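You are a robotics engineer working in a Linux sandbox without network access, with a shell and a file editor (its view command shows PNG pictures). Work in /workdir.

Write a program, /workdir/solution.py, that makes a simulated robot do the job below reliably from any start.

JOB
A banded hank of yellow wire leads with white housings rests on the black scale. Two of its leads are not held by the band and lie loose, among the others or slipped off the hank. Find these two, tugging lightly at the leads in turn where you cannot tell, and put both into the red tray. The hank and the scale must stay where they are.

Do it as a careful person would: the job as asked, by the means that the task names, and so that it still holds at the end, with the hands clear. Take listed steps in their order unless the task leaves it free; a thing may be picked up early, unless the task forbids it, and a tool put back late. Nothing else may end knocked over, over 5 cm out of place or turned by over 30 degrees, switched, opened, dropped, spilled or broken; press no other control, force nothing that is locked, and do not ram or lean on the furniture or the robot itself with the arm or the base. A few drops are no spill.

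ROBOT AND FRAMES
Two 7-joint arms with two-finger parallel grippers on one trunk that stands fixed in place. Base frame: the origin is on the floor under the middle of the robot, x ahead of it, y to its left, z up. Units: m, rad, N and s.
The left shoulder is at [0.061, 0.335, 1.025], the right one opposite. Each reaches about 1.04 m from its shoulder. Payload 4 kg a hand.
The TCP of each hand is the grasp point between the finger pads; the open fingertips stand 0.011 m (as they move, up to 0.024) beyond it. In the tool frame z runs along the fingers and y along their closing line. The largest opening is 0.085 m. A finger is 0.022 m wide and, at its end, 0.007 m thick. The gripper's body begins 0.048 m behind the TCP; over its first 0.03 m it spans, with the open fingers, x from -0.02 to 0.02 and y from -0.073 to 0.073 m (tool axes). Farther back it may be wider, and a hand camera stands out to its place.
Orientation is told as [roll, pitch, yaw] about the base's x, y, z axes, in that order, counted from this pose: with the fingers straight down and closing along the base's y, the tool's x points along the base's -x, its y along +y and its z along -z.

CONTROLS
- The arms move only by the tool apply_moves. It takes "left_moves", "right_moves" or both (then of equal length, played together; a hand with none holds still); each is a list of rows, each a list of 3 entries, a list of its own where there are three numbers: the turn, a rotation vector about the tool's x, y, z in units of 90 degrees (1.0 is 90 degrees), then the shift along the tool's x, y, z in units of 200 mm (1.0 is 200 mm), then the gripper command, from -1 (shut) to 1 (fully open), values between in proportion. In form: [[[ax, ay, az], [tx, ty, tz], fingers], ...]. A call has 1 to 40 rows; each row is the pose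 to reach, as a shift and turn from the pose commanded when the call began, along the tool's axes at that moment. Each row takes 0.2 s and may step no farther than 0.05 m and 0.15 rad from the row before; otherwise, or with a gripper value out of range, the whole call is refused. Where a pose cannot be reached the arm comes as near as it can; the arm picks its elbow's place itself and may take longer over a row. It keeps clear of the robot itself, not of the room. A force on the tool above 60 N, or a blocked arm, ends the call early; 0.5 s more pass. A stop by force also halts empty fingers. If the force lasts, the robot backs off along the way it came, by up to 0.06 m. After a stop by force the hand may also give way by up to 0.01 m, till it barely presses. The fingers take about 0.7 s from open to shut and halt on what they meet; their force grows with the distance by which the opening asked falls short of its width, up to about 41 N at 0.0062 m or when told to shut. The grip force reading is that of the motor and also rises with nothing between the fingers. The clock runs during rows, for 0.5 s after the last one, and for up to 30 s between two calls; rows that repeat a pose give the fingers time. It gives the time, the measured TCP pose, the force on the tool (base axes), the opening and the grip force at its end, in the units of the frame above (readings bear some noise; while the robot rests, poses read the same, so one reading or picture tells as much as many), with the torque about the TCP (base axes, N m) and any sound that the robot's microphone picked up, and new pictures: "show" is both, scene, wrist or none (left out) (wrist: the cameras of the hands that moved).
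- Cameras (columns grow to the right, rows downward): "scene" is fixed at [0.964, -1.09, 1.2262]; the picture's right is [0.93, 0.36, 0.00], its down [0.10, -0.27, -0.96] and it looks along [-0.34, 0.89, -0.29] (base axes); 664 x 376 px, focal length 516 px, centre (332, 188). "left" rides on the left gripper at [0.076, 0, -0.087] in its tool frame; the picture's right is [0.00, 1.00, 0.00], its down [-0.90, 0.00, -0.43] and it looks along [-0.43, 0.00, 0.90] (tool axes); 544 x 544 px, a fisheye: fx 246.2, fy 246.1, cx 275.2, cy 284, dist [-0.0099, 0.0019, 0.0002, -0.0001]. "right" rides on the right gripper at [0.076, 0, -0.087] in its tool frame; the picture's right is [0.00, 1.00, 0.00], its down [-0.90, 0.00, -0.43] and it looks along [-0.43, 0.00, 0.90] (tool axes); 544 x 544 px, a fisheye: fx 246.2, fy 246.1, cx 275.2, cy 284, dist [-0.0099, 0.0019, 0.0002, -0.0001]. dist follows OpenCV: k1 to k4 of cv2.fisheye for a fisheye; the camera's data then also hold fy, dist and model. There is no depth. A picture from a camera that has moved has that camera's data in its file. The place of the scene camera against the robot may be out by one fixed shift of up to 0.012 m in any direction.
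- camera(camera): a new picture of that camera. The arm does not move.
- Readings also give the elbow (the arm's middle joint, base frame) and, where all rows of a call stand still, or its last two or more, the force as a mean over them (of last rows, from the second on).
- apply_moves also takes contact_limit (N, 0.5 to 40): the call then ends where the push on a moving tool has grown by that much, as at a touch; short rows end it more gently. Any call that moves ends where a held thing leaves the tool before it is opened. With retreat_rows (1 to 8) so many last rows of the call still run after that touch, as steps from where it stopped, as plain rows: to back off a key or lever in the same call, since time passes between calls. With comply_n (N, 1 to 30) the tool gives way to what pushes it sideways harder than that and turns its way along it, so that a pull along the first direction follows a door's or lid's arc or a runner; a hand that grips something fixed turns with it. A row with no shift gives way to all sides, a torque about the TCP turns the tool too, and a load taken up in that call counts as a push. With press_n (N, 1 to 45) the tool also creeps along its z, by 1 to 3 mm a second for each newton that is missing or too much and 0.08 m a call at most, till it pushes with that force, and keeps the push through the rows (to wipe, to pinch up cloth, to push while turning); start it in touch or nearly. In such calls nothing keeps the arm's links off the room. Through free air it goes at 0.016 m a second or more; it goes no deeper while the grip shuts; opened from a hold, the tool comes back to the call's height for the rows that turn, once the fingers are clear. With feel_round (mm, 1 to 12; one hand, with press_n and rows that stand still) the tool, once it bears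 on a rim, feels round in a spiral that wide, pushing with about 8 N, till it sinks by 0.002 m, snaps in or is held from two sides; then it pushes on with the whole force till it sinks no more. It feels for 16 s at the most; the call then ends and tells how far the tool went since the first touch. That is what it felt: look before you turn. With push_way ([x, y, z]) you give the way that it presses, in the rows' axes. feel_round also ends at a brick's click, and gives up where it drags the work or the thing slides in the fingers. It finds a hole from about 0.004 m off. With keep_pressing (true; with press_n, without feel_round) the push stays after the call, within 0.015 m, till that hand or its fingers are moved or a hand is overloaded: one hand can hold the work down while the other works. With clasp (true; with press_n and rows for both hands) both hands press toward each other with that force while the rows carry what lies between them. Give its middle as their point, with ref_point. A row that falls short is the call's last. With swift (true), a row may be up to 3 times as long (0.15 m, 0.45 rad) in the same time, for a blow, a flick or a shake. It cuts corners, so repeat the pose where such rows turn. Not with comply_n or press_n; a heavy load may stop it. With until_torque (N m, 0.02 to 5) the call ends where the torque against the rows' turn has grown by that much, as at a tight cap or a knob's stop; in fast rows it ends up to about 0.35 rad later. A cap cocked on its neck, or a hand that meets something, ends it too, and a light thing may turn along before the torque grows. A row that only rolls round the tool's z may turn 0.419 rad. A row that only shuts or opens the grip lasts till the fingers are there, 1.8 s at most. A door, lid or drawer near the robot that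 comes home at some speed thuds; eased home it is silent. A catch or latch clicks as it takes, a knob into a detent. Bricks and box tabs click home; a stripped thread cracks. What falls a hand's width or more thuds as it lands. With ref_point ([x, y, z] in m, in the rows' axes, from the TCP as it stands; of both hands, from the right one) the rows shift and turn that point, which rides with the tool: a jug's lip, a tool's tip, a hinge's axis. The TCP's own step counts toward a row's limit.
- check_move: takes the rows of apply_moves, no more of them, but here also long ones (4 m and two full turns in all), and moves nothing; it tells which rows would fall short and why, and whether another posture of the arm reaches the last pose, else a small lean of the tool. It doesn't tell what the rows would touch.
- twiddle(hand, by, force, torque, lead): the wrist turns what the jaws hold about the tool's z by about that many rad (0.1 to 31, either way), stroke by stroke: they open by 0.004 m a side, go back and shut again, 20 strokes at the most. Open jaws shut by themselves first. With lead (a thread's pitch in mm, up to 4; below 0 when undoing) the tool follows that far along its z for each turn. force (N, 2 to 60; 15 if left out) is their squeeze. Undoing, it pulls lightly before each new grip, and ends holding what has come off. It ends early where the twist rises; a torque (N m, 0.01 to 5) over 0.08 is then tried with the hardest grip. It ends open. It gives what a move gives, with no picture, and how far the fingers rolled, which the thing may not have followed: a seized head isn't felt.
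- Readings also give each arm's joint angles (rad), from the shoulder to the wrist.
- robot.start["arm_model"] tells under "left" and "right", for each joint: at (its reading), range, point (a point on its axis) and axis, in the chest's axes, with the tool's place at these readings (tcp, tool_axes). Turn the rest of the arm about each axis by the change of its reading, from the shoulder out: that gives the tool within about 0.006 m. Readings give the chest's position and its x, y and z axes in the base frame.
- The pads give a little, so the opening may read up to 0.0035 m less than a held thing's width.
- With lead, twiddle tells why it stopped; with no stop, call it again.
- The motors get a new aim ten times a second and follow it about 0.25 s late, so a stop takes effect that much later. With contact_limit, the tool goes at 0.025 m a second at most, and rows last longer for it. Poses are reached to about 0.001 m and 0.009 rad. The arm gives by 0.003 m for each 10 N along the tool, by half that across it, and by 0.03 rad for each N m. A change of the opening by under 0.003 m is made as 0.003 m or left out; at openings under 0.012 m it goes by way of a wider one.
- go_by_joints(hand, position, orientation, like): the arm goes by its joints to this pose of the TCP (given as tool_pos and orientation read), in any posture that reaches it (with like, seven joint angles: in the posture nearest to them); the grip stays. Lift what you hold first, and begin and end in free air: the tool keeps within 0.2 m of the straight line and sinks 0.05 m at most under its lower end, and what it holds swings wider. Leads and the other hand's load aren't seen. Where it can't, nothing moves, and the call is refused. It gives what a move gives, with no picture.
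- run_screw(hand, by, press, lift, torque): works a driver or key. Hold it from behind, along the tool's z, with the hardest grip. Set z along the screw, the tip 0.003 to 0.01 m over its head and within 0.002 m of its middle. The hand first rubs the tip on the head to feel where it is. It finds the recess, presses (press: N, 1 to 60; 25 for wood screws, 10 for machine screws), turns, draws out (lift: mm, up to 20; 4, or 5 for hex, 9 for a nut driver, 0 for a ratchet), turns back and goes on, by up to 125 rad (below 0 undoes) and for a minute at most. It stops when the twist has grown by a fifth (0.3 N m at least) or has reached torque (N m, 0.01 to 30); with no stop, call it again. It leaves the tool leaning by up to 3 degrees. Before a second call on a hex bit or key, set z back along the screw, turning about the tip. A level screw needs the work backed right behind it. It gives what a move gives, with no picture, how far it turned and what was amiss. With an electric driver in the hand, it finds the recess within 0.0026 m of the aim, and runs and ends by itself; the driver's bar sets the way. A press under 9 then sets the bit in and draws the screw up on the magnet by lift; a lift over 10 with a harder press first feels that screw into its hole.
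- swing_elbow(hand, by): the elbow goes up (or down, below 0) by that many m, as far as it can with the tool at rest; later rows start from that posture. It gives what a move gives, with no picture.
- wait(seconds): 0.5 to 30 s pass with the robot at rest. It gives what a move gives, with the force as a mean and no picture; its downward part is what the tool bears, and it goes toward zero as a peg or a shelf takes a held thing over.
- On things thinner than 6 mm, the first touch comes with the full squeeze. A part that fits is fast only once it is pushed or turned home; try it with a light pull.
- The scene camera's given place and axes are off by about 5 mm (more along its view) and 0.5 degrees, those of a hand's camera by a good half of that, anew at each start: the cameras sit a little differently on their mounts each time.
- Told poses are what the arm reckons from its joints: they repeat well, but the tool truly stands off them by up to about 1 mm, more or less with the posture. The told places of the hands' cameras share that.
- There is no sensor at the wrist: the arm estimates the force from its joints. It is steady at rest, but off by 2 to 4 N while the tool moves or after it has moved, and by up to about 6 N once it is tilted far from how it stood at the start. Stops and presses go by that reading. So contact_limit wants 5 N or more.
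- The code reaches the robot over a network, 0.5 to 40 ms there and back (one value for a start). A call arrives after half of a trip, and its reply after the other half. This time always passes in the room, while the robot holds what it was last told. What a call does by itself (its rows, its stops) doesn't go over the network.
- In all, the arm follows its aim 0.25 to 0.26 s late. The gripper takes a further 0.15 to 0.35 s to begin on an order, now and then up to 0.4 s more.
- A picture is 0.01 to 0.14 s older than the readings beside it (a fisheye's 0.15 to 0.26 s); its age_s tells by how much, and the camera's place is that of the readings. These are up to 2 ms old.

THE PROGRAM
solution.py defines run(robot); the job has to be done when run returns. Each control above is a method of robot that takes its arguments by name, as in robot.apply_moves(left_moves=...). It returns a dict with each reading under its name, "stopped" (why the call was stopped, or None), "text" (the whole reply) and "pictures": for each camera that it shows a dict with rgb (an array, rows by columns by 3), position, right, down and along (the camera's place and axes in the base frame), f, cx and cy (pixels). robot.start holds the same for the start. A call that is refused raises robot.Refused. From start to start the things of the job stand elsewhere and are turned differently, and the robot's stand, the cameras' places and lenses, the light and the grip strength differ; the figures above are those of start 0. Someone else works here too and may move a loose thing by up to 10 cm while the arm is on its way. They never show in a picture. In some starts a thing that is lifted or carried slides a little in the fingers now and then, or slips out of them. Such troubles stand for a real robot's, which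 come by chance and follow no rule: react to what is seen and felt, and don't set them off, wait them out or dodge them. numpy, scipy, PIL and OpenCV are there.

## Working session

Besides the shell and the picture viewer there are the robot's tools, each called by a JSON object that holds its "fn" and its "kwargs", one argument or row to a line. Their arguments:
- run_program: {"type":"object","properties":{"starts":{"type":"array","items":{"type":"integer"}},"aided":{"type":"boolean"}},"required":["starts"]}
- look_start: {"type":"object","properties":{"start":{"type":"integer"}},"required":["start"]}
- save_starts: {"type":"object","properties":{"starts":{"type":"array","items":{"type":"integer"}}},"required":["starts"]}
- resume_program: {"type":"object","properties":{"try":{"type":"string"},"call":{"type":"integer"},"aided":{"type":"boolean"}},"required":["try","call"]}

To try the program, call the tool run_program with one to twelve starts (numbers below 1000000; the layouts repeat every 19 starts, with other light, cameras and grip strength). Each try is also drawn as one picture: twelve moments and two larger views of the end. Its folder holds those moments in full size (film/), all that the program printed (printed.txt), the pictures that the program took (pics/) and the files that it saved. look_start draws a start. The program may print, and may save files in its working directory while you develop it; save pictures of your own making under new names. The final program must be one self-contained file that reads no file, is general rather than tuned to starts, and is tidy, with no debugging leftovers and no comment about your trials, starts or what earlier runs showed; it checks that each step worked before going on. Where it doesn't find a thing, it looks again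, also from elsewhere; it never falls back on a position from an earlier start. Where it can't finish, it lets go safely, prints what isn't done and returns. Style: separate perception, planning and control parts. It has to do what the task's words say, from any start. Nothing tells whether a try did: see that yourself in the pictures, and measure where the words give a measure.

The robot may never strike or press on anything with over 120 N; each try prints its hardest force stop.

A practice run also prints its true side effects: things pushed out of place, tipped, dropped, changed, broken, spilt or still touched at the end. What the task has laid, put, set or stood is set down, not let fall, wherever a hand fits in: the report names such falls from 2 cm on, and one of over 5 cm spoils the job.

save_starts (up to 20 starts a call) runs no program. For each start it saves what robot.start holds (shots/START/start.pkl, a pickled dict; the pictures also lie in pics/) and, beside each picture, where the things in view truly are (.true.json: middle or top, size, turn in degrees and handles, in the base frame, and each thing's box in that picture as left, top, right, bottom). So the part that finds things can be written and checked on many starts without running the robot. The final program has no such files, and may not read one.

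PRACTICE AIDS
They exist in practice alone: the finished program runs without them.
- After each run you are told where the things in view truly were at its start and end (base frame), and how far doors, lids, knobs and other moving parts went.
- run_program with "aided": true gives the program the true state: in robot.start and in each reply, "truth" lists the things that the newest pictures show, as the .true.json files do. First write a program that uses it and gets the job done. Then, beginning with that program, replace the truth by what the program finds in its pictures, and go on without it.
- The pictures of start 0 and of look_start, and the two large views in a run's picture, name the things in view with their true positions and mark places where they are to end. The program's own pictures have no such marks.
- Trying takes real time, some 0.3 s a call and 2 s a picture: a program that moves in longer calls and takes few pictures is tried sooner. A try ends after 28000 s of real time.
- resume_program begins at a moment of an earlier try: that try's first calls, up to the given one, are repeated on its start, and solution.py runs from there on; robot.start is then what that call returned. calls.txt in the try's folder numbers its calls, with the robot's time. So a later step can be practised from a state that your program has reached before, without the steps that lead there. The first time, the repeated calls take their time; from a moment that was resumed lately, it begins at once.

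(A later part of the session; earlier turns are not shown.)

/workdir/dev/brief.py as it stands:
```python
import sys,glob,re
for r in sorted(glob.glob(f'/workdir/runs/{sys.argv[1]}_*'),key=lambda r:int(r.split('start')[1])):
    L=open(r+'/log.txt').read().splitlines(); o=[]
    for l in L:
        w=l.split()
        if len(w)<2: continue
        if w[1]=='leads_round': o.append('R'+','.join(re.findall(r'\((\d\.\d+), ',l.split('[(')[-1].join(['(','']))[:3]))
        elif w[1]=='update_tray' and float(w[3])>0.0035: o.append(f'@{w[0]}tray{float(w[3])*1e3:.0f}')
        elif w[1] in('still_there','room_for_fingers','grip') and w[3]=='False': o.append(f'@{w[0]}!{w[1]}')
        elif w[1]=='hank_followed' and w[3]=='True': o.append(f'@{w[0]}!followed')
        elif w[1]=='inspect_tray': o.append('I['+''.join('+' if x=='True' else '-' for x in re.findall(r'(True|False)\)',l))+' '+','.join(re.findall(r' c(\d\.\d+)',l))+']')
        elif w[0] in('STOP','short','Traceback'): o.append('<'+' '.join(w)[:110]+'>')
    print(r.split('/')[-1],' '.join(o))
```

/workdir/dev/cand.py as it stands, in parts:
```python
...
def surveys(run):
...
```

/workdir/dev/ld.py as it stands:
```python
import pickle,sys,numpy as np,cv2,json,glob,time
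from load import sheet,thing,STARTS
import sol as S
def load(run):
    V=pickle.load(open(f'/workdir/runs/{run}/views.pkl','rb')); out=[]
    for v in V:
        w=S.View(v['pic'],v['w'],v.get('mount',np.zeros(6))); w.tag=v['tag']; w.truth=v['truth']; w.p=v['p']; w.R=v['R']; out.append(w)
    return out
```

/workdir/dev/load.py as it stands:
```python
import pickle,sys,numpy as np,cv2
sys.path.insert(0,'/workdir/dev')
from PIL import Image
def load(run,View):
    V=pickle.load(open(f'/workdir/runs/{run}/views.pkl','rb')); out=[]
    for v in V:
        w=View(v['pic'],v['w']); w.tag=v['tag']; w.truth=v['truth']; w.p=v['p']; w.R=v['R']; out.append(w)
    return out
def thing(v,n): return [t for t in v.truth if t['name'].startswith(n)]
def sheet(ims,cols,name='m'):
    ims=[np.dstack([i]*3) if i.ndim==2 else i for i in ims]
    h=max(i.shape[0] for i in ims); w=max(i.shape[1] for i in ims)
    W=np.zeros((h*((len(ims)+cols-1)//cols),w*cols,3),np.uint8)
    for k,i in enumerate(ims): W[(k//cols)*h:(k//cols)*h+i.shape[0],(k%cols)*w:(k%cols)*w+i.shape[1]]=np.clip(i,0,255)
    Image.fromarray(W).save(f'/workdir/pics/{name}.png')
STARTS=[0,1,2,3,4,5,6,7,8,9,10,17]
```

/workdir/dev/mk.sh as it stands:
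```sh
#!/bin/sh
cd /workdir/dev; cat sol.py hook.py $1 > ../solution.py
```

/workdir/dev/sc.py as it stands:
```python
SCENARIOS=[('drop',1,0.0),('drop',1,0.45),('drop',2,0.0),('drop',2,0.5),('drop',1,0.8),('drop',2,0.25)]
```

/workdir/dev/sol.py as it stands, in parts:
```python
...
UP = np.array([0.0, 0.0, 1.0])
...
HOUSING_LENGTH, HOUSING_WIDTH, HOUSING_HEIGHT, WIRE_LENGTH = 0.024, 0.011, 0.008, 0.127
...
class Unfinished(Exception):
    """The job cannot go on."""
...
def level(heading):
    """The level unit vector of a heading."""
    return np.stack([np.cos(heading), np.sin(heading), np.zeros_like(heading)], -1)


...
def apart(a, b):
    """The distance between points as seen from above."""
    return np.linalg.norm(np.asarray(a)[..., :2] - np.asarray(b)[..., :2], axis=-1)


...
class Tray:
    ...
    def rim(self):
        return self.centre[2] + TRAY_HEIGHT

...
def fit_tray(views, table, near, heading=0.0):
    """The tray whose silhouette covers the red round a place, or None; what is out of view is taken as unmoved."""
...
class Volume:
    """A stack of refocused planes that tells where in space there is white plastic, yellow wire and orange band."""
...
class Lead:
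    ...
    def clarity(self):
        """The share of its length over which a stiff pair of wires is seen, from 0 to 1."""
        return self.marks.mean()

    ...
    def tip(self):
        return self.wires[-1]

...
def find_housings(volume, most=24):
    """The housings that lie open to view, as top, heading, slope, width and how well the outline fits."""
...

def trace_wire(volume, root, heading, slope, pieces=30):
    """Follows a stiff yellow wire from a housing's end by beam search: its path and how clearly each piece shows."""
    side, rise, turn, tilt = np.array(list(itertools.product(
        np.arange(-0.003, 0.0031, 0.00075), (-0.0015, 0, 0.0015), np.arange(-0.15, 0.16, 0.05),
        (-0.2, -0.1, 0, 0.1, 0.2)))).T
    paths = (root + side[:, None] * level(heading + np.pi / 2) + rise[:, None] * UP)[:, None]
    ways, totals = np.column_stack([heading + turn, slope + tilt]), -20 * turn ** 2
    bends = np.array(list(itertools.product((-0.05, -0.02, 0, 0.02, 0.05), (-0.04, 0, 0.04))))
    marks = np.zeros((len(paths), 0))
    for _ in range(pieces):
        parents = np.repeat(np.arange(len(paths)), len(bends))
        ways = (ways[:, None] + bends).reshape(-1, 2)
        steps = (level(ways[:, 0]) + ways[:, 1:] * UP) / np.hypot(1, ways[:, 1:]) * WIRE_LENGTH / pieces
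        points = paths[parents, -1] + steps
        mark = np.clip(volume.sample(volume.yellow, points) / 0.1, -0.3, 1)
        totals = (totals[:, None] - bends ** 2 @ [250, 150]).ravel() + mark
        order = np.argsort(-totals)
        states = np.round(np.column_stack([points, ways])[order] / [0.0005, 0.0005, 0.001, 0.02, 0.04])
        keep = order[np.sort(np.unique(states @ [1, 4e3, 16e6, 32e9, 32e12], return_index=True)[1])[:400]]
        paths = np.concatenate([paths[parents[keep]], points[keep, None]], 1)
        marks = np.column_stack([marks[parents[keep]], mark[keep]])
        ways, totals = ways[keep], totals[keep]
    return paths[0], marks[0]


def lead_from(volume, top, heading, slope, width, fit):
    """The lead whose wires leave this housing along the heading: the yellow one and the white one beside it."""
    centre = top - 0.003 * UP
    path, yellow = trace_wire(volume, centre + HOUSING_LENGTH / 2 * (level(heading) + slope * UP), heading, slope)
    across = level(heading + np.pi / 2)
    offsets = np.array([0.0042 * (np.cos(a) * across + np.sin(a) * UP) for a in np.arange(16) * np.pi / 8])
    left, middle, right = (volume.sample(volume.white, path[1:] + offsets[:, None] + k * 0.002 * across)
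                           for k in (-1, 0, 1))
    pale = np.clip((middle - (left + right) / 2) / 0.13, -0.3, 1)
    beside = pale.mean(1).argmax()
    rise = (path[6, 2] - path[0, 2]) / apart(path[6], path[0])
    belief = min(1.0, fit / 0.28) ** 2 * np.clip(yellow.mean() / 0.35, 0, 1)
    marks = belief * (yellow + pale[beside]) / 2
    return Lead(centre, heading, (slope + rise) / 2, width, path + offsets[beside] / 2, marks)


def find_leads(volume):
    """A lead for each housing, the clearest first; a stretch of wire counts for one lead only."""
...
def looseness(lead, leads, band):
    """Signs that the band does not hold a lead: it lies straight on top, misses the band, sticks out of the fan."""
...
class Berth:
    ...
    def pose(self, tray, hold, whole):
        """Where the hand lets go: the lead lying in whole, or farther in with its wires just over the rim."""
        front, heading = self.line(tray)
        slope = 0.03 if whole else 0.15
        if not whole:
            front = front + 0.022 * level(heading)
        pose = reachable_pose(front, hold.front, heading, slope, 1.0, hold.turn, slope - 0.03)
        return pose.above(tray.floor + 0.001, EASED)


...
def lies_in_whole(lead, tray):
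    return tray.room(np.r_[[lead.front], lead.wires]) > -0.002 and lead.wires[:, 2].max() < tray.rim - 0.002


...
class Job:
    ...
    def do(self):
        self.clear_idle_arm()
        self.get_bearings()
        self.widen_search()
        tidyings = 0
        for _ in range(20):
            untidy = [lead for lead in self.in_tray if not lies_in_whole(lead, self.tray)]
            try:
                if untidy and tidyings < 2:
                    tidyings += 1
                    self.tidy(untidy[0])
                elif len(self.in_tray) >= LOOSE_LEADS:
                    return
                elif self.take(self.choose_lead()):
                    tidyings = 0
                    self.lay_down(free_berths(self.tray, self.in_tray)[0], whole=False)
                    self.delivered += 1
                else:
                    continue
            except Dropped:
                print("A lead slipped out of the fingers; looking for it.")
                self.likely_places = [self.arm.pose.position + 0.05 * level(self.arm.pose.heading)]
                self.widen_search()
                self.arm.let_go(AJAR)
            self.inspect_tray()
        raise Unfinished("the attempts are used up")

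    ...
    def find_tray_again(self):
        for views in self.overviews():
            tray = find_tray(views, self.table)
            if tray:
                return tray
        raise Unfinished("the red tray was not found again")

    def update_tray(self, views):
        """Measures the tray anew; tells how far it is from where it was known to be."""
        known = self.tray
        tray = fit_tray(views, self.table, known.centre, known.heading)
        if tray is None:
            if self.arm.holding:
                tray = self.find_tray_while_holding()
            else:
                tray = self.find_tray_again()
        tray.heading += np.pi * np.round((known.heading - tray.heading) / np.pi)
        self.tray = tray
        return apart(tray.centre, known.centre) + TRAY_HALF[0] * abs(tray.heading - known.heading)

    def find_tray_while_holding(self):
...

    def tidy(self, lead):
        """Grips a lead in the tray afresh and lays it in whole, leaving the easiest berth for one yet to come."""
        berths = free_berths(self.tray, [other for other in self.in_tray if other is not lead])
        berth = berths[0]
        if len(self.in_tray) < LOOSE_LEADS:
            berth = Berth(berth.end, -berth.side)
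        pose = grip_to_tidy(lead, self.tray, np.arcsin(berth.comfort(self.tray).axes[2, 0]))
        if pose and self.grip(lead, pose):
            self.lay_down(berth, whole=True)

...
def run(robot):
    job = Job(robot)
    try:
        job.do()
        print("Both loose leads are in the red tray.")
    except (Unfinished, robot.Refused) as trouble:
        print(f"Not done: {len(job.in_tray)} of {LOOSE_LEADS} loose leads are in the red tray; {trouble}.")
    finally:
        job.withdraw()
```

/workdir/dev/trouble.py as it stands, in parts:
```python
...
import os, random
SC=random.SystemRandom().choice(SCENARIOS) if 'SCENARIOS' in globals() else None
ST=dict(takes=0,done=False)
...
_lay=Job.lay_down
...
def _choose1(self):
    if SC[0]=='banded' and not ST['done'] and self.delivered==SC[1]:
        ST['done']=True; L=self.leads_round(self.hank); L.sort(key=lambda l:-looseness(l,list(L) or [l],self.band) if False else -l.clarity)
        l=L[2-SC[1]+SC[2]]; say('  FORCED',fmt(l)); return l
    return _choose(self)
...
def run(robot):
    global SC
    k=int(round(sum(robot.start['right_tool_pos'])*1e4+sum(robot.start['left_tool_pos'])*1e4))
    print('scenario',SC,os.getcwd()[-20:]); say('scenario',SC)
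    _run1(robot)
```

```bash
cd /workdir/dev; python - <<'E'
s=open('trouble.py').read()
s=s.replace("SC=random.SystemRandom().choice(SCENARIOS) if 'SCENARIOS' in globals() else None","SC=None")
s=s.replace("    k=int(round(sum(robot.start['right_tool_pos'])*1e4+sum(robot.start['left_tool_pos'])*1e4))\n","    SC=SCENARIOS[int(os.getcwd().split('start')[-1])]; ST.update(takes=0,done=False)\n")
s=s.replace("L.sort(key=lambda l:-looseness(l,list(L) or [l],self.band) if False else -l.clarity)","L.sort(key=lambda l:-l.clarity)")
s=s.replace("print('scenario',SC,os.getcwd()[-20:])","print('scenario',SC)")
open('trouble.py','w').write(s)
E
echo "SCENARIOS={35:('drop',2,0.5),40:('banded',0,0),41:('banded',1,1),42:('drop',1,0.45),43:('drop',2,0.3),44:('drop',1,0.65),45:('drop',2,0.7),46:('drop',1,0.2)}" > sc.py; ./mk.sh "sc.py trouble.py"
```

```text
(no output)
```

{"fn": "run_program", "kwargs": {
  "starts": [35,40,41,42,43,44,45,46]
}}

```text
start 35: the program ran to its end; ended at 327 s after 162 calls; force stops 0; side effects: none; picture: runs/012_start35/film.png
truly, at the start (base frame, m): flexible wire lead middle [0.672, -0.138, 0.792], turned -38.0 degrees; rework tray middle [0.634, 0.086, 0.763], turned -112.0 degrees; flexible wire lead middle [0.624, -0.064, 0.788], turned -87.0 degrees; banded lead hank middle [0.735, -0.099, 0.787], turned -90.0 degrees; parts scale middle [0.7, -0.11, 0.759], turned -90.0 degrees; parts scale tare button middle [0.614, -0.165, 0.769], slid to -0.0 (shut 0.0, open 0.002)
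truly, at the end (base frame, m): flexible wire lead middle [0.626, 0.024, 0.758], turned -8.0 degrees; rework tray middle [0.634, 0.087, 0.763], turned -112.0 degrees; flexible wire lead middle [0.626, -0.014, 0.756], turned -153.0 degrees; banded lead hank middle [0.741, -0.096, 0.787], turned -89.0 degrees; parts scale middle [0.7, -0.11, 0.759], turned -90.0 degrees; parts scale tare button middle [0.614, -0.165, 0.769], slid to -0.0 (shut 0.0, open 0.002); checker test key middle [0.888, 0.015, 0.794], slid to -0.0 (shut 0.0, open 0.003); clip checker middle [0.915, 0.015, 0.778], turned -90.0 degrees; checker power switch middle [0.888, 0.053, 0.791], turned to -12.0 degrees (shut -12.0, open 12.0); pass tray middle [0.803, 0.153, 0.763], turned -90.0 degrees
truly, parts that move: parts scale tare button slides from 0 (shut) to 2 (open) mm: -0 at the start, -0 to -0 on the way, -0 at the end; checker test key slides from 0 (shut) to 3 (open) mm: -0 at the start, -0 to -0 on the way, -0 at the end; checker power switch turns from -12 (shut) to 12 (open) degrees: -12 at the start, -12 to -12 on the way, -12 at the end
scenario ('drop', 2, 0.5)
A lead slipped out of the fingers; looking for it.
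Not done: 1 of 2 loose leads are in the red tray; a lead that lies off the hank could not be gripped.

start 40: the program ran to its end; ended at 226 s after 116 calls; force stops 0; side effects: none; picture: runs/012_start40/film.png
truly, at the start (base frame, m): flexible wire lead middle [0.772, -0.189, 0.792], turned -38.0 degrees; rework tray middle [0.714, 0.046, 0.763], turned -41.0 degrees; flexible wire lead middle [0.724, -0.114, 0.788], turned -87.0 degrees; banded lead hank middle [0.835, -0.15, 0.787], turned -90.0 degrees; parts scale middle [0.8, -0.16, 0.759], turned -90.0 degrees; parts scale tare button middle [0.714, -0.215, 0.769], slid to -0.0 (shut 0.0, open 0.002)
truly, at the end (base frame, m): flexible wire lead middle [0.668, 0.163, 0.759], turned -159.0 degrees; rework tray middle [0.703, 0.109, 0.763], turned -42.0 degrees; flexible wire lead middle [0.648, 0.142, 0.758], turned -114.0 degrees; banded lead hank middle [0.837, -0.149, 0.787], turned -91.0 degrees; parts scale middle [0.8, -0.16, 0.759], turned -90.0 degrees; pass tray middle [0.903, 0.103, 0.763], turned -90.0 degrees; parts scale tare button middle [0.714, -0.215, 0.769], slid to -0.0 (shut 0.0, open 0.002); checker power switch middle [0.988, 0.003, 0.791], turned to -12.0 degrees (shut -12.0, open 12.0); checker test key middle [0.988, -0.035, 0.794], slid to -0.0 (shut 0.0, open 0.003)
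truly, parts that move: parts scale tare button slides from 0 (shut) to 2 (open) mm: -0 at the start, -0 to -0 on the way, -0 at the end; checker test key slides from 0 (shut) to 3 (open) mm: -0 at the start, -0 to -0 on the way, -0 at the end; checker power switch turns from -12 (shut) to 12 (open) degrees: -12 at the start, -12 to -12 on the way, -12 at the end
scenario ('banded', 0, 0)
Both loose leads are in the red tray.

start 41: the program ran to its end; ended at 230 s after 121 calls; force stops 0; side effects: none; picture: runs/012_start41/film.png
truly, at the start (base frame, m): flexible wire lead middle [0.722, -0.139, 0.792], turned -38.0 degrees; rework tray middle [0.73, 0.103, 0.763], turned -96.0 degrees; flexible wire lead middle [0.674, -0.064, 0.788], turned -87.0 degrees; banded lead hank middle [0.785, -0.1, 0.787], turned -90.0 degrees; parts scale middle [0.75, -0.11, 0.759], turned -90.0 degrees; parts scale tare button middle [0.664, -0.165, 0.769], slid to -0.0 (shut 0.0, open 0.002); pass tray middle [0.853, 0.153, 0.763], turned -90.0 degrees
truly, at the end (base frame, m): flexible wire lead middle [0.739, 0.04, 0.759], turned 8.0 degrees; rework tray middle [0.73, 0.103, 0.763], turned -96.0 degrees; flexible wire lead middle [0.708, 0.043, 0.759], turned -21.0 degrees; banded lead hank middle [0.787, -0.1, 0.787], turned -91.0 degrees; parts scale middle [0.75, -0.11, 0.759], turned -90.0 degrees; checker test key middle [0.938, 0.015, 0.794], slid to -0.0 (shut 0.0, open 0.003); checker power switch middle [0.938, 0.053, 0.791], turned to -12.0 degrees (shut -12.0, open 12.0); pass tray middle [0.853, 0.153, 0.763], turned -90.0 degrees; clip checker middle [0.965, 0.015, 0.778], turned -90.0 degrees; parts scale tare button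 middle [0.664, -0.165, 0.769], slid to -0.0 (shut 0.0, open 0.002); insulating tape roll middle [1.15, 0.01, 0.763], turned -90.0 degrees; insulating tape roll middle [1.155, -0.057, 0.763], turned -90.0 degrees; smoky storage box middle [1.185, -0.065, 0.825], turned -90.0 degrees; small bag of terminal locks middle [1.126, 0.274, 0.759]; insulating tape roll middle [1.215, 0.015, 0.763], turned -90.0 degrees
truly, parts that move: parts scale tare button slides from 0 (shut) to 2 (open) mm: -0 at the start, -0 to -0 on the way, -0 at the end; checker test key slides from 0 (shut) to 3 (open) mm: -0 at the start, -0 to -0 on the way, -0 at the end; checker power switch turns from -12 (shut) to 12 (open) degrees: -12 at the start, -12 to -12 on the way, -12 at the end
scenario ('banded', 1, 1)
Both loose leads are in the red tray.

start 42: the program ran to its end; ended at 368 s after 176 calls; force stops 0; side effects: none; picture: runs/012_start42/film.png
truly, at the start (base frame, m): flexible wire lead middle [0.772, -0.139, 0.792], turned -38.0 degrees; rework tray middle [0.754, 0.068, 0.763], turned 153.0 degrees; flexible wire lead middle [0.724, -0.064, 0.788], turned -87.0 degrees; banded lead hank middle [0.835, -0.1, 0.787], turned -90.0 degrees; parts scale middle [0.8, -0.11, 0.759], turned -90.0 degrees; parts scale tare button middle [0.714, -0.165, 0.769], slid to -0.0 (shut 0.0, open 0.002)
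truly, at the end (base frame, m): flexible wire lead middle [0.715, 0.08, 0.761], turned 169.0 degrees; rework tray middle [0.754, 0.068, 0.763], turned 153.0 degrees; flexible wire lead middle [0.704, 0.11, 0.759], turned -136.0 degrees; banded lead hank middle [0.835, -0.1, 0.787], turned -90.0 degrees; parts scale middle [0.8, -0.11, 0.759], turned -90.0 degrees; parts scale tare button middle [0.714, -0.165, 0.769], slid to -0.0 (shut 0.0, open 0.002); checker test key middle [0.988, 0.015, 0.794], slid to -0.0 (shut 0.0, open 0.003); clip checker middle [1.015, 0.015, 0.778], turned -90.0 degrees; checker power switch middle [0.988, 0.053, 0.791], turned to -12.0 degrees (shut -12.0, open 12.0); checker cord middle [1.202, -0.205, 0.76]; insulating tape roll middle [1.205, -0.057, 0.763], turned -90.0 degrees; smoky storage box middle [1.235, -0.065, 0.825], turned -90.0 degrees; insulating tape roll middle [1.2, 0.01, 0.763], turned -90.0 degrees; pass tray middle [0.903, 0.153, 0.763], turned -90.0 degrees
truly, parts that move: parts scale tare button slides from 0 (shut) to 2 (open) mm: -0 at the start, -0 to -0 on the way, -0 at the end; checker test key slides from 0 (shut) to 3 (open) mm: -0 at the start, -0 to -0 on the way, -0 at the end; checker power switch turns from -12 (shut) to 12 (open) degrees: -12 at the start, -12 to -12 on the way, -12 at the end
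scenario ('drop', 1, 0.45)
A lead slipped out of the fingers; looking for it.
Not done: 1 of 2 loose leads are in the red tray; no further loose lead was found.

start 43: the program ran to its end; ended at 252 s after 129 calls; force stops 0; side effects: none; picture: runs/012_start43/film.png
truly, at the start (base frame, m): flexible wire lead middle [0.722, -0.139, 0.792], turned -38.0 degrees; rework tray middle [0.629, 0.082, 0.763], turned -132.0 degrees; flexible wire lead middle [0.674, -0.064, 0.788], turned -87.0 degrees; banded lead hank middle [0.785, -0.1, 0.787], turned -90.0 degrees; parts scale middle [0.75, -0.11, 0.759], turned -90.0 degrees; parts scale tare button middle [0.664, -0.165, 0.769], slid to -0.0 (shut 0.0, open 0.002); pass tray middle [0.853, 0.153, 0.763], turned -90.0 degrees
truly, at the end (base frame, m): flexible wire lead middle [0.596, 0.03, 0.759], turned -30.0 degrees; rework tray middle [0.627, 0.084, 0.763], turned -134.0 degrees; flexible wire lead middle [0.573, 0.05, 0.758], turned -63.0 degrees; banded lead hank middle [0.785, -0.1, 0.787], turned -90.0 degrees; parts scale middle [0.75, -0.11, 0.759], turned -90.0 degrees; parts scale tare button middle [0.664, -0.165, 0.769], slid to -0.0 (shut 0.0, open 0.002); pass tray middle [0.853, 0.153, 0.763], turned -90.0 degrees; checker test key middle [0.938, 0.015, 0.794], slid to -0.0 (shut 0.0, open 0.003); checker power switch middle [0.938, 0.053, 0.791], turned to -12.0 degrees (shut -12.0, open 12.0); clip checker middle [0.965, 0.015, 0.778], turned -90.0 degrees
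truly, parts that move: parts scale tare button slides from 0 (shut) to 2 (open) mm: -0 at the start, -0 to -0 on the way, -0 at the end; checker test key slides from 0 (shut) to 3 (open) mm: -0 at the start, -0 to -0 on the way, -0 at the end; checker power switch turns from -12 (shut) to 12 (open) degrees: -12 at the start, -12 to -12 on the way, -12 at the end
scenario ('drop', 2, 0.3)
A lead slipped out of the fingers; looking for it.
Both loose leads are in the red tray.

start 44: the program ran to its end; ended at 302 s after 159 calls; force stops 0; side effects: none; picture: runs/012_start44/film.png
truly, at the start (base frame, m): flexible wire lead middle [0.722, -0.139, 0.792], turned -38.0 degrees; rework tray middle [0.631, 0.105, 0.763], turned -124.0 degrees; flexible wire lead middle [0.674, -0.064, 0.788], turned -87.0 degrees; banded lead hank middle [0.785, -0.1, 0.787], turned -90.0 degrees; parts scale middle [0.75, -0.11, 0.759], turned -90.0 degrees; parts scale tare button middle [0.664, -0.165, 0.769], slid to -0.0 (shut 0.0, open 0.002)
truly, at the end (base frame, m): flexible wire lead middle [0.61, 0.044, 0.759], turned -14.0 degrees; rework tray middle [0.631, 0.105, 0.763], turned -124.0 degrees; flexible wire lead middle [0.584, 0.06, 0.758], turned -52.0 degrees; banded lead hank middle [0.79, -0.103, 0.787], turned -89.0 degrees; parts scale middle [0.749, -0.112, 0.759], turned -89.0 degrees; parts scale tare button middle [0.664, -0.168, 0.769], slid to -0.0 (shut 0.0, open 0.002); pass tray middle [0.853, 0.153, 0.763], turned -90.0 degrees; checker test key middle [0.938, 0.015, 0.794], slid to -0.0 (shut 0.0, open 0.003); checker power switch middle [0.938, 0.053, 0.791], turned to -12.0 degrees (shut -12.0, open 12.0);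 clip checker middle [0.965, 0.015, 0.778], turned -90.0 degrees
truly, parts that move: parts scale tare button slides from 0 (shut) to 2 (open) mm: -0 at the start, -0 to -0 on the way, -0 at the end; checker test key slides from 0 (shut) to 3 (open) mm: -0 at the start, -0 to -0 on the way, -0 at the end; checker power switch turns from -12 (shut) to 12 (open) degrees: -12 at the start, -12 to -12 on the way, -12 at the end
scenario ('drop', 1, 0.65)
A lead slipped out of the fingers; looking for it.
Both loose leads are in the red tray.

start 45: the program ran to its end; ended at 241 s after 129 calls; force stops 0; side effects: none; picture: runs/012_start45/film.png
truly, at the start (base frame, m): flexible wire lead middle [0.722, -0.088, 0.792], turned -38.0 degrees; rework tray middle [0.598, 0.183, 0.763], turned -107.0 degrees; flexible wire lead middle [0.674, -0.014, 0.788], turned -87.0 degrees; banded lead hank middle [0.785, -0.049, 0.787], turned -90.0 degrees; parts scale middle [0.75, -0.06, 0.759], turned -90.0 degrees; parts scale tare button middle [0.664, -0.115, 0.769], slid to -0.0 (shut 0.0, open 0.002); pass tray middle [0.853, 0.203, 0.763], turned -90.0 degrees
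truly, at the end (base frame, m): flexible wire lead middle [0.595, 0.119, 0.759], turned -2.0 degrees; rework tray middle [0.598, 0.183, 0.763], turned -107.0 degrees; flexible wire lead middle [0.565, 0.127, 0.758], turned -38.0 degrees; banded lead hank middle [0.785, -0.049, 0.787], turned -90.0 degrees; parts scale middle [0.75, -0.06, 0.759], turned -90.0 degrees; parts scale tare button middle [0.664, -0.115, 0.769], slid to -0.0 (shut 0.0, open 0.002); pass tray middle [0.853, 0.203, 0.763], turned -90.0 degrees; checker test key middle [0.938, 0.065, 0.794], slid to -0.0 (shut 0.0, open 0.003); checker power switch middle [0.938, 0.103, 0.791], turned to -12.0 degrees (shut -12.0, open 12.0); clip checker middle [0.965, 0.065, 0.778], turned -90.0 degrees
truly, parts that move: parts scale tare button slides from 0 (shut) to 2 (open) mm: -0 at the start, -0 to -0 on the way, -0 at the end; checker test key slides from 0 (shut) to 3 (open) mm: -0 at the start, -0 to -0 on the way, -0 at the end; checker power switch turns from -12 (shut) to 12 (open) degrees: -12 at the start, -12 to -12 on the way, -12 at the end
scenario ('drop', 2, 0.7)
A lead slipped out of the fingers; looking for it.
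Both loose leads are in the red tray.

start 46: the program ran to its end; ended at 270 s after 140 calls; force stops 0; side effects: none; picture: runs/012_start46/film.png
truly, at the start (base frame, m): flexible wire lead middle [0.722, -0.139, 0.792], turned -38.0 degrees; rework tray middle [0.634, 0.129, 0.763], turned -27.0 degrees; flexible wire lead middle [0.674, -0.064, 0.788], turned -87.0 degrees; banded lead hank middle [0.785, -0.1, 0.787], turned -90.0 degrees; parts scale middle [0.75, -0.11, 0.759], turned -90.0 degrees; parts scale tare button middle [0.664, -0.165, 0.769], slid to -0.0 (shut 0.0, open 0.002); pass tray middle [0.853, 0.153, 0.763], turned -90.0 degrees
truly, at the end (base frame, m): flexible wire lead middle [0.599, 0.253, 0.759], turned -131.0 degrees; rework tray middle [0.653, 0.218, 0.763], turned -17.0 degrees; flexible wire lead middle [0.591, 0.224, 0.758], turned -82.0 degrees; banded lead hank middle [0.783, -0.097, 0.787], turned -91.0 degrees; parts scale middle [0.75, -0.11, 0.759], turned -90.0 degrees; pass tray middle [0.853, 0.153, 0.763], turned -90.0 degrees; parts scale tare button middle [0.664, -0.165, 0.769], slid to -0.0 (shut 0.0, open 0.002); checker power switch middle [0.938, 0.053, 0.791], turned to -12.0 degrees (shut -12.0, open 12.0); checker test key middle [0.938, 0.015, 0.794], slid to -0.0 (shut 0.0, open 0.003)
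truly, parts that move: parts scale tare button slides from 0 (shut) to 2 (open) mm: -0 at the start, -0 to -0 on the way, -0 at the end; checker test key slides from 0 (shut) to 3 (open) mm: -0 at the start, -0 to -0 on the way, -0 at the end; checker power switch turns from -12 (shut) to 12 (open) degrees: -12 at the start, -12 to -12 on the way, -12 at the end
scenario ('drop', 1, 0.2)
A lead slipped out of the fingers; looking for it.
Both loose leads are in the red tray.
```

```bash
cd /workdir; python dev/brief.py 012 | sed 's/stopped in row \(.\) (right hand): the force on the tool changed by as much as was asked[^>]*/row\1/g' | cut -c1-900; for s in 35 42 44; do echo == $s; grep -v update_tray runs/012_start$s/log.txt | sed -n '/FORCED/,$p' | grep -E 'FORCED|choose_lead|grip ->|inspect_tray|followed' | cut -c1-250; done
```

```text
012_start35 R1.93,1.19,0.48 I[- 0.97] I[+ 0.94] R1.23,0.53,0.45 I[+ 0.94] R0.66,0.48,0.44 R0.6,0.53,1.2 <STOP 212.7 grip/take row1> <short grip [-0.5 0. 12.6] 0.004 q7 0.271 strain 0.0> @72!grip R0.61,1.27,0.53 <short grip [ 1.8 1. 10.5] 0.012 q7 0.246 strain 0.0> <STOP 242.1 grip/take row1> <short grip [ 1.9 2. 22.1] 0.01 q7 0.241 strain 0.0> @82!grip R0.69,0.5,0.45 <short grip [1.4 0.8 4.1] 0.007 q7 0.258 strain 0.0> @92!grip <short rise [-1.3 -0.6 -3.1] 0.004 q7 0.23 strain 0.0> R0.55,0.55,0.54 <short grip [2.2 1.1 9.7] 0.012 q7 0.215 strain 0.0> <STOP 300.9 grip/take row1> <short grip [ 1.6 1.2 21. ] 0.014 q7 0.213 strain 0.0> @102!grip R0.64,1.33,0.51
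012_start40 R1.91,1.2,0.45 <STOP 52.3 grip/take row1> <short grip [ 0.8 -0.4 5.6] 0.008 q7 -0.096 strain 0.0> @15!grip R1.85,1.2,0.55 @28tray67 @37tray4 I[- 0.95] I[+ 0.94] R1.26,0.54,0.54 I[-+ 0.97,0.87] @76tray4 I[++ 0.95,0.85]
012_start41 R1.9,1.16,0.47 I[- 0.95] I[+ 0.94] R1.14,0.43,0.43 @47!followed R1.13,0.49,0.44 I[+- 0.92,0.59] I[++ 0.92,0.60]
012_start42 R1.82,1.14,0.45 @23tray4 I[ ] R0.95,0.59,0.52 I[- 0.94] I[+ 0.94] R0.61,0.49,0.48 R1.19,0.56,0.44 <short look_from [-46.7 39.7 0.8] 0.232 q7 -1.644 strain 3.81> I[+ 0.90] R0.67,0.42,0.4 R0.55,0.46,0.37 R0.74,0.37,0.18 <short look_from [-18.4 -3.7 -2. ] 0.064 q7 -1.166 strain 2.87> <short look_from [-4.9 0.2 -0.5] 0.042 q7 -0.435 strain 2.42> <short look_from [-21.8 -0.7 -2. ] 0.054 q7 -0.068 strain 2.78> R0.36,0.33,0.27
012_start43 R1.92,1.21,0.48 I[- 0.96] I[+ 0.93] R1.03,0.47,0.46 I[+ 0.95] R2.0,0.65,0.57 @66tray6 I[-+ 0.97,0.93] <STOP 233.0 lay_down/_lay1 row3> I[++ 0.96,0.84]
012_start44 R1.86,1.11,0.43 @23tray5 I[ ] R1.68,0.7,0.58 <STOP 104.3 grip/take row1> <short grip [-0.1 0.7 14.3] 0.011 q7 0.501 strain 0.0> @33!grip R1.7,0.67,0.47 <STOP 133.0 grip/take row1> <short grip [ 0.5 0.2 12.8] 0.008 q7 0.586 strain 0.0> @43!grip R1.7,0.67,0.49 I[- 0.94] I[+ 0.93] R1.12,0.47,0.4 I[+- 0.85,0.78] I[++ 0.84,0.71]
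012_start45 R1.87,1.17,0.46 @18tray5 I[- 0.96] I[+ 0.95] R1.14,0.44,0.42 I[+ 0.96] R2.0,0.75,0.47 I[+- 0.92,0.92] I[++ 0.92,0.88]
012_start46 R1.91,1.15,0.45 @27tray107 I[ ] R1.66,0.98,0.43 <short take [-0.5 0.2 -3.1] 0.007 q7 0.473 strain 0.0> I[- 0.96] I[+ 0.95] R1.04,0.4,0.35 I[+- 0.90,0.58] <short rise [-0.1 -1.5 -2.8] 0.003 q7 -0.787 strain 0.0> I[++ 0.90,0.58]
== 35
  FORCED DROP [ 0.6   -0.014  0.848]
53 inspect_tray -> None [('L([0.6252 0.0241 0.7595] h82 s-0.09 w11 c0.94 tip[0.635 0.162 0.754])', array([-72., -19.,  11.]), array([71., 29.,  4.]), True)]
71 choose_lead -> L([ 0.6257 -0.0122  0.7557] h30 s-0.05 w8 c0.52 tip[0.751 0.048 0.752]) 
72 grip -> False (0.0177, array([-0.5,  0. , 12.6]))
81 choose_lead -> L([ 0.6259 -0.0125  0.7566] h27 s-0.02 w8 c0.55 tip[0.752 0.046 0.754]) 
82 grip -> False (0.0183, array([ 1.9,  2. , 22.1]))
91 choose_lead -> L([ 0.6417 -0.0755  0.7886] h10 s0.00 w10 c0.63 tip[ 0.778 -0.051  0.783]) 
92 grip -> False (0.018, array([1.4, 0.8, 4.1]))
101 choose_lead -> L([ 0.6262 -0.0125  0.7561] h30 s-0.06 w8 c0.54 tip[0.752 0.047 0.754]) 
102 grip -> False (0.0183, array([ 1.6,  1.2, 21. ]))
== 42
  FORCED DROP [ 0.729 -0.052  0.849]
23 inspect_tray -> None []
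32 choose_lead -> L([ 0.7231 -0.0645  0.7883] h3 s0.04 w12 c0.95 tip[ 0.862 -0.056  0.797]) 
33 grip -> True (0.0108, array([-0.8, -0.1,  0.4]))
35 hank_followed -> False 
44 inspect_tray -> None [('L([0.7126 0.0787 0.7595] h351 s0.12 w11 c0.94 tip[0.849 0.056 0.775])', array([52., 12.,  7.]), array([-91., -34.,  24.]), False)]
45 grip -> True (0.0108, array([-0.5, -0.2, -0.6]))
53 inspect_tray -> None [('L([0.7036 0.1086 0.7598] h315 s-0.06 w11 c0.94 tip[0.801 0.01  0.754])', array([ 74., -17.,  10.]), array([-70.,  29.,   3.]), True)]
71 choose_lead -> L([ 0.7333 -0.0004  0.7588] h343 s0.13 w8 c0.61 tip[ 0.868 -0.033  0.769]) 
72 grip -> True (0.0083, array([-0.1,  0.4,  0.2]))
74 hank_followed -> False 
95 inspect_tray -> None [('L([0.7038 0.1085 0.7596] h314 s-0.08 w11 c0.90 tip[0.801 0.01  0.751])', array([ 75., -18.,  10.]), array([-68.,  29.,   1.]), True)]
== 44
  FORCED DROP [ 0.628 -0.018  0.848]
23 inspect_tray -> None []
32 choose_lead -> L([ 0.6558 -0.0161  0.7544] h53 s-0.05 w9 c0.73 tip[0.731 0.1   0.751]) 
33 grip -> False (0.0176, array([-0.1,  0.7, 14.3]))
42 choose_lead -> L([ 0.6559 -0.0162  0.7555] h53 s-0.04 w9 c0.74 tip[0.731 0.1   0.752]) 
43 grip -> False (0.0184, array([ 0.5,  0.2, 12.8]))
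52 choose_lead -> L([ 0.6559 -0.0162  0.7553] h53 s-0.03 w9 c0.74 tip[0.731 0.1   0.752]) 
53 grip -> True (0.0108, array([ 0.2, -0. ,  0.4]))
55 hank_followed -> False 
64 inspect_tray -> None [('L([0.6031 0.0727 0.7588] h32 s0.12 w11 c0.94 tip[0.721 0.144 0.782])', array([-52.,  11.,   8.]), array([ 85., -50.,  33.]), False)]
65 grip -> True (0.0108, array([-0.3, -0.4,  0.5]))
73 inspect_tray -> None [('L([0.6088 0.0445 0.7582] h75 s-0.05 w11 c0.93 tip[0.647 0.178 0.757])', array([-72., -18.,  10.]), array([71., 30.,  8.]), True)]
82 choose_lead -> L([ 0.6639 -0.0766  0.7803] h6 s0.10 w11 c0.80 tip[ 0.802 -0.064  0.795]) 
83 grip -> True (0.0108, array([-0.2,  0.4,  0.6]))
85 hank_followed -> False 
94 inspect_tray -> None [('L([0.6103 0.0432 0.7585] h76 s-0.05 w11 c0.85 tip[0.646 0.177 0.755])', array([-72., -20.,  10.]), array([71., 29.,  6.]), True), ('L([0.6016 0.0731 0.7593] h37 s0.10 w11 c0.78 tip[0.712 0.156 0.776])', array([-52.,  12.,  
95 grip -> True (0.0108, array([ 0.6, -0.2,  0.9]))
103 inspect_tray -> None [('L([0.6102 0.0427 0.7594] h75 s-0.09 w11 c0.84 tip[0.647 0.176 0.755])', array([-72., -20.,  11.]), array([71., 28.,  5.]), True), ('L([0.585  0.0586 0.7583] h38 s-0.02 w11 c0.71 tip[0.695 0.144 0.758])', array([-73.,  17.,
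```

```bash
cd /workdir/dev; python - <<'E'
import pickle,cv2,numpy as np
from load import sheet
ims=[]
for run,idx in (('012_start35',[58,71]),('012_start42',[71,76,82,94]),('012_start44',[32,52,81])):
    V=pickle.load(open(f'/workdir/runs/{run}/views.pkl','rb'))
    for i in idx:
        im=np.array(V[i]['pic']['rgb'])[40:420,70:480].copy(); cv2.putText(im,run[9:]+f' {i} '+V[i]['tag'],(5,20),0,0.6,(0,255,0),2); ims.append(im)
sheet(ims,3)
E
```

```text
(no output)
```

View /workdir/pics/m.png

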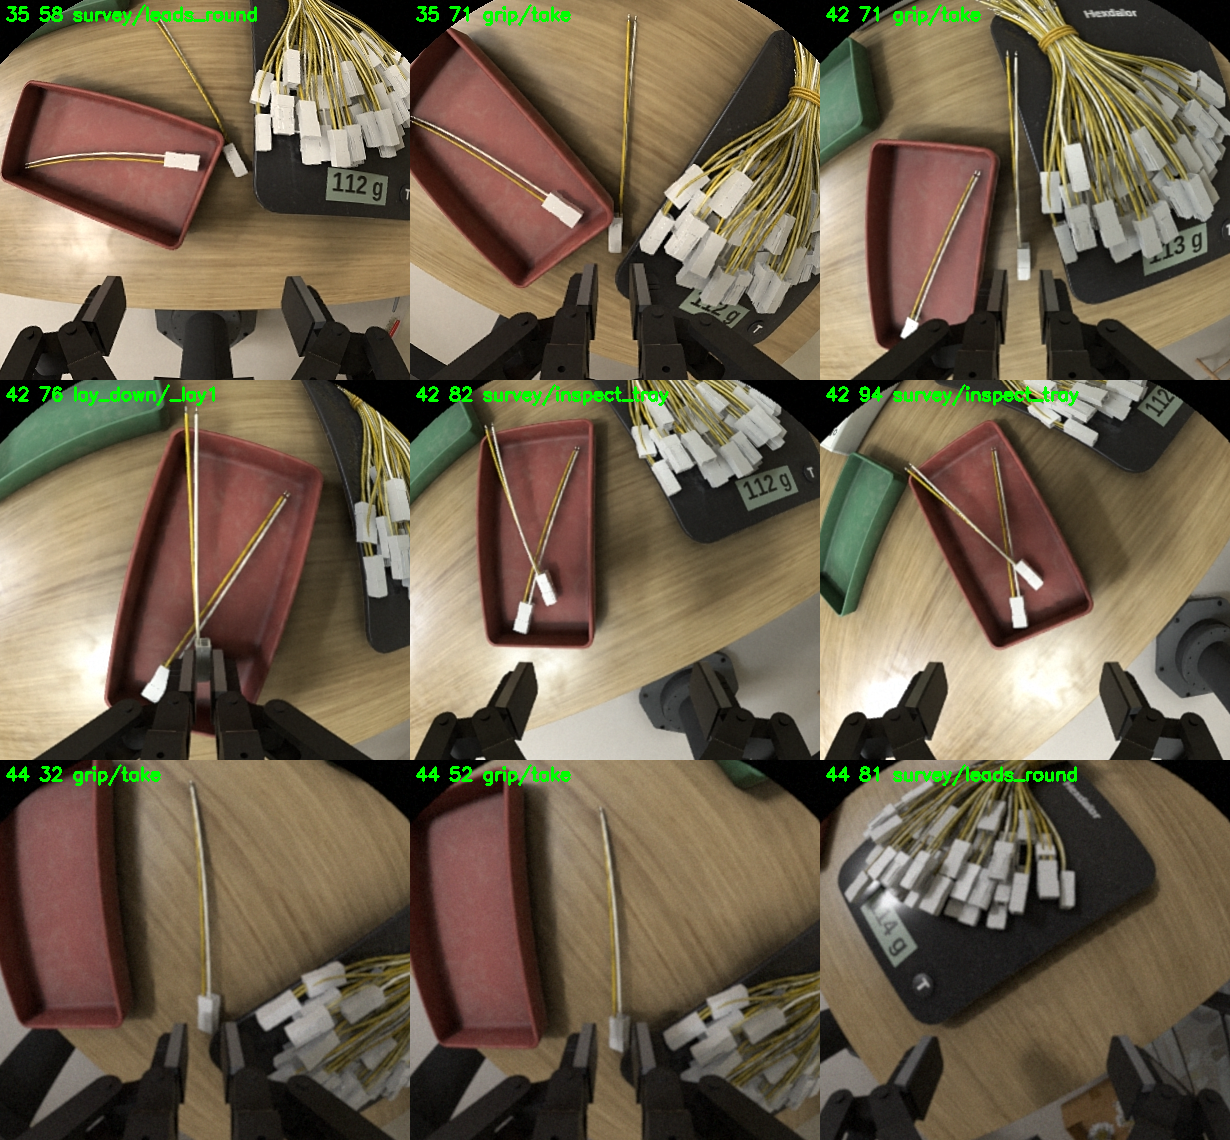

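```bash
cd /workdir/dev; cat > t_42.py <<'E'
from cand import *
np.set_printoptions(suppress=True,legacy='1.25',linewidth=200)
run='012_start42'
V=load(run)
for kind,i,vs,white,mid,half,lo,hi in surveys(run):
    if i==95:
        for vs in (V[77:83],V[83:89],V[89:95]):
            print([v.tag[-4:] for v in vs])
            vol=S.Volume(vs,white,mid,half,lo,hi)
            for h in S.find_housings(vol):
                if S.apart(h[0],[0.715,0.08])<0.015:
                    print(' housing',h[0].round(4),np.round(h[1:],3))
                    for hd,sl in((h[1],h[2]),(h[1]+np.pi,-h[2])):
                        l=S.lead_from(vol,h[0],hd,sl,h[3],0.3); print('    ',np.degrees(hd).round(),l.clarity.round(2),l.tip.round(3))
            print([(l.centre.round(3),l.clarity.round(2)) for l in S.find_leads(vol)[:3]])
        k=[int((z-lo)/0.001) for z in(0.760,0.763,0.766,0.769)]
        c=((np.array([0.715,0.08])-vol.grid.origin)/vol.grid.step).astype(int)
        sheet([cv2.resize(vol.white[j,c[0]-45:c[0]+45,c[1]-45:c[1]+45]*200,None,fx=3,fy=3) for j in k]+[cv2.resize(V[j].rgb[200:300,180:340],None,fx=2.7,fy=2.7)[:,:270] for j in(78,80,82,94)],4)
E
python t_42.py
```

```text
['tray', 'tray', 'tray', 'tray', 'tray', 'tray']
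 housing [0.7132 0.0793 0.765 ] [ 2.928 -0.195  0.008  0.434]
     168.0 0.0 [0.577 0.102 0.749]
     348.0 0.17 [0.841 0.052 0.812]
[(array([0.704, 0.109, 0.758]), 0.86), (array([ 0.744, -0.029,  0.774]), 0.22), (array([0.713, 0.079, 0.762]), 0.17)]
['tray', 'tray', 'tray', 'tray', 'tray', 'tray']
 housing [0.7135 0.0798 0.7658] [ 2.927 -0.178  0.008  0.448]
     168.0 0.0 [0.582 0.118 0.736]
     348.0 0.1 [0.847 0.057 0.794]
[(array([0.704, 0.109, 0.759]), 0.87), (array([ 0.776, -0.029,  0.773]), 0.42), (array([ 0.786, -0.043,  0.792]), 0.22)]
['tray', 'tray', 'tray', 'tray', 'tray', 'tray']
 housing [0.7134 0.0792 0.7658] [ 2.927 -0.178  0.008  0.491]
     168.0 0.0 [0.587 0.114 0.714]
     348.0 0.0 [0.846 0.046 0.787]
[(array([0.704, 0.108, 0.759]), 0.89), (array([ 0.744, -0.029,  0.775]), 0.43), (array([ 0.775, -0.029,  0.773]), 0.2)]
```

View /workdir/pics/m.png

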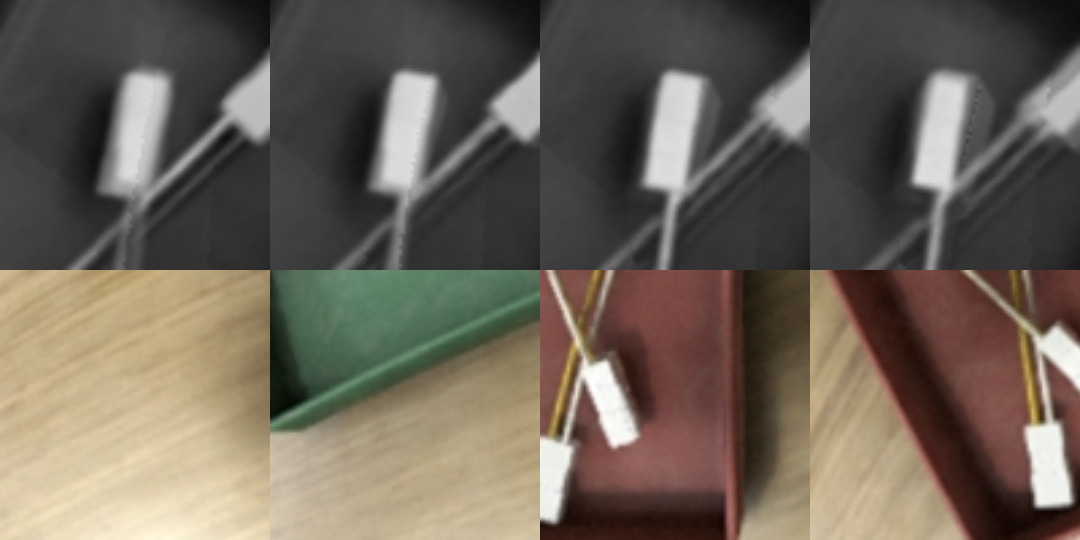

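```bash
cd /workdir/dev; python - <<'E'
s=open('sol.py').read()
def rep(a,b):
    global s
    assert s.count(a)==1,(s.count(a),a)
    s=s.replace(a,b)
rep('def trace_wire(volume, root, heading, slope, pieces=30):','def trace_wire(volume, root, heading, slope, on_its_side, pieces=30):')
rep('''    side, rise, turn, tilt = np.array(list(itertools.product(
        np.arange(-0.003, 0.0031, 0.00075), (-0.0015, 0, 0.0015), np.arange(-0.15, 0.16, 0.05),
        (-0.2, -0.1, 0, 0.1, 0.2)))).T
''','''    side, rise, turn, tilt = np.array(list(itertools.product(
        np.arange(-0.003, 0.0031, 0.00075), np.arange(-0.006 if on_its_side else -0.0015, 0.0016, 0.0015),
        np.arange(-0.15, 0.16, 0.05), (-0.2, -0.1, 0, 0.1, 0.2)))).T
''')
rep('''    path, yellow = trace_wire(volume, centre + HOUSING_LENGTH / 2 * (level(heading) + slope * UP), heading, slope)
''','''    root = centre + HOUSING_LENGTH / 2 * (level(heading) + slope * UP)
    path, yellow = trace_wire(volume, root, heading, slope, width < (HOUSING_WIDTH + HOUSING_HEIGHT) / 2)
''')
open('sol.py','w').write(s)
E
python t_42.py | grep -v "^\['tray"
```

```text
 housing [0.7132 0.0793 0.765 ] [ 2.928 -0.195  0.008  0.434]
     168.0 0.0 [0.581 0.102 0.721]
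     348.0 0.65 [0.849 0.058 0.775]
[(array([0.704, 0.109, 0.758]), 0.86), (array([0.713, 0.079, 0.762]), 0.63), (array([ 0.744, -0.029,  0.774]), 0.22)]
 housing [0.7135 0.0798 0.7658] [ 2.927 -0.178  0.008  0.448]
     168.0 0.0 [0.582 0.118 0.736]
     348.0 0.65 [0.85  0.06  0.773]
[(array([0.704, 0.109, 0.759]), 0.87), (array([0.713, 0.08 , 0.763]), 0.6), (array([ 0.776, -0.029,  0.773]), 0.42)]
 housing [0.7134 0.0792 0.7658] [ 2.927 -0.178  0.008  0.491]
     168.0 0.0 [0.578 0.109 0.757]
     348.0 0.52 [0.85  0.06  0.781]
[(array([0.704, 0.108, 0.759]), 0.89), (array([0.713, 0.079, 0.763]), 0.52), (array([ 0.744, -0.029,  0.775]), 0.43)]
```

```bash
cd /workdir/dev; python - <<'E'
s=open('sol.py').read()
def rep(a,b):
    global s
    assert s.count(a)==1,(s.count(a),a)
    s=s.replace(a,b)
rep('''        print("Both loose leads are in the red tray.")
''','''        print("Both loose leads are in the red tray.")
        if job.untidy():
            print("Not done: laying them in whole; some wire still reaches over the rim.")
''')
rep('''            untidy = [lead for lead in self.in_tray if not lies_in_whole(lead, self.tray)]
            try:
                if untidy and tidyings < 2:
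                    tidyings += 1
                    self.tidy(untidy[0])
''','''            try:
                if self.untidy() and tidyings < 2:
                    tidyings += 1
                    self.tidy(self.untidy()[0])
''')
rep('''    def tidy(self, lead):
''','''    def untidy(self):
        return [lead for lead in self.in_tray if not lies_in_whole(lead, self.tray)]

    def tidy(self, lead):
''')
rep('''        tray = fit_tray(views, self.table, known.centre, known.heading)
        if tray is None:
            if self.arm.holding:
                tray = self.find_tray_while_holding()
            else:
                tray = self.find_tray_again()
''','''        search = self.find_tray_while_holding if self.arm.holding else self.find_tray_again
        tray = fit_tray([view for view in views if view], self.table, known.centre, known.heading) or search()
''')
open('sol.py','w').write(s)
t=open('trouble.py').read()
t=t.replace("    if not whole:\n        ST['takes']+=1\n","""    if not whole and not ST['done'] and SC[0]=='lost':
        ST['done']=True; self.tray=Tray(self.tray.centre+np.array(SC[1]),self.tray.heading)
    if not whole and SC[0]=='giveup': raise Unfinished('forced')
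    if not whole and not ST['done'] and SC[0]=='lost_empty':
        ST['done']=True; _lay(self,berth,whole); self.tray=Tray(self.tray.centre+np.array(SC[1]),self.tray.heading); return
    if not whole:
        ST['takes']+=1
""")
open('trouble.py','w').write(t)
E
grep -n "def update_tray" -A10 sol.py; echo "SCENARIOS={42:('drop',1,0.45),47:('lost',(0.0,0.22,0.0)),48:('lost_empty',(0.0,0.3,0.0)),49:('giveup',)}" > sc.py; ./mk.sh "sc.py trouble.py"
```

```text
886:    def update_tray(self, views):
887-        """Measures the tray anew; tells how far it is from where it was known to be."""
888-        known = self.tray
889-        search = self.find_tray_while_holding if self.arm.holding else self.find_tray_again
890-        tray = fit_tray([view for view in views if view], self.table, known.centre, known.heading) or search()
891-        tray.heading += np.pi * np.round((known.heading - tray.heading) / np.pi)
892-        self.tray = tray
893-        return apart(tray.centre, known.centre) + TRAY_HALF[0] * abs(tray.heading - known.heading)
894-
895-    def find_tray_while_holding(self):
896-        self.arm.rise(self.travel_height)
```

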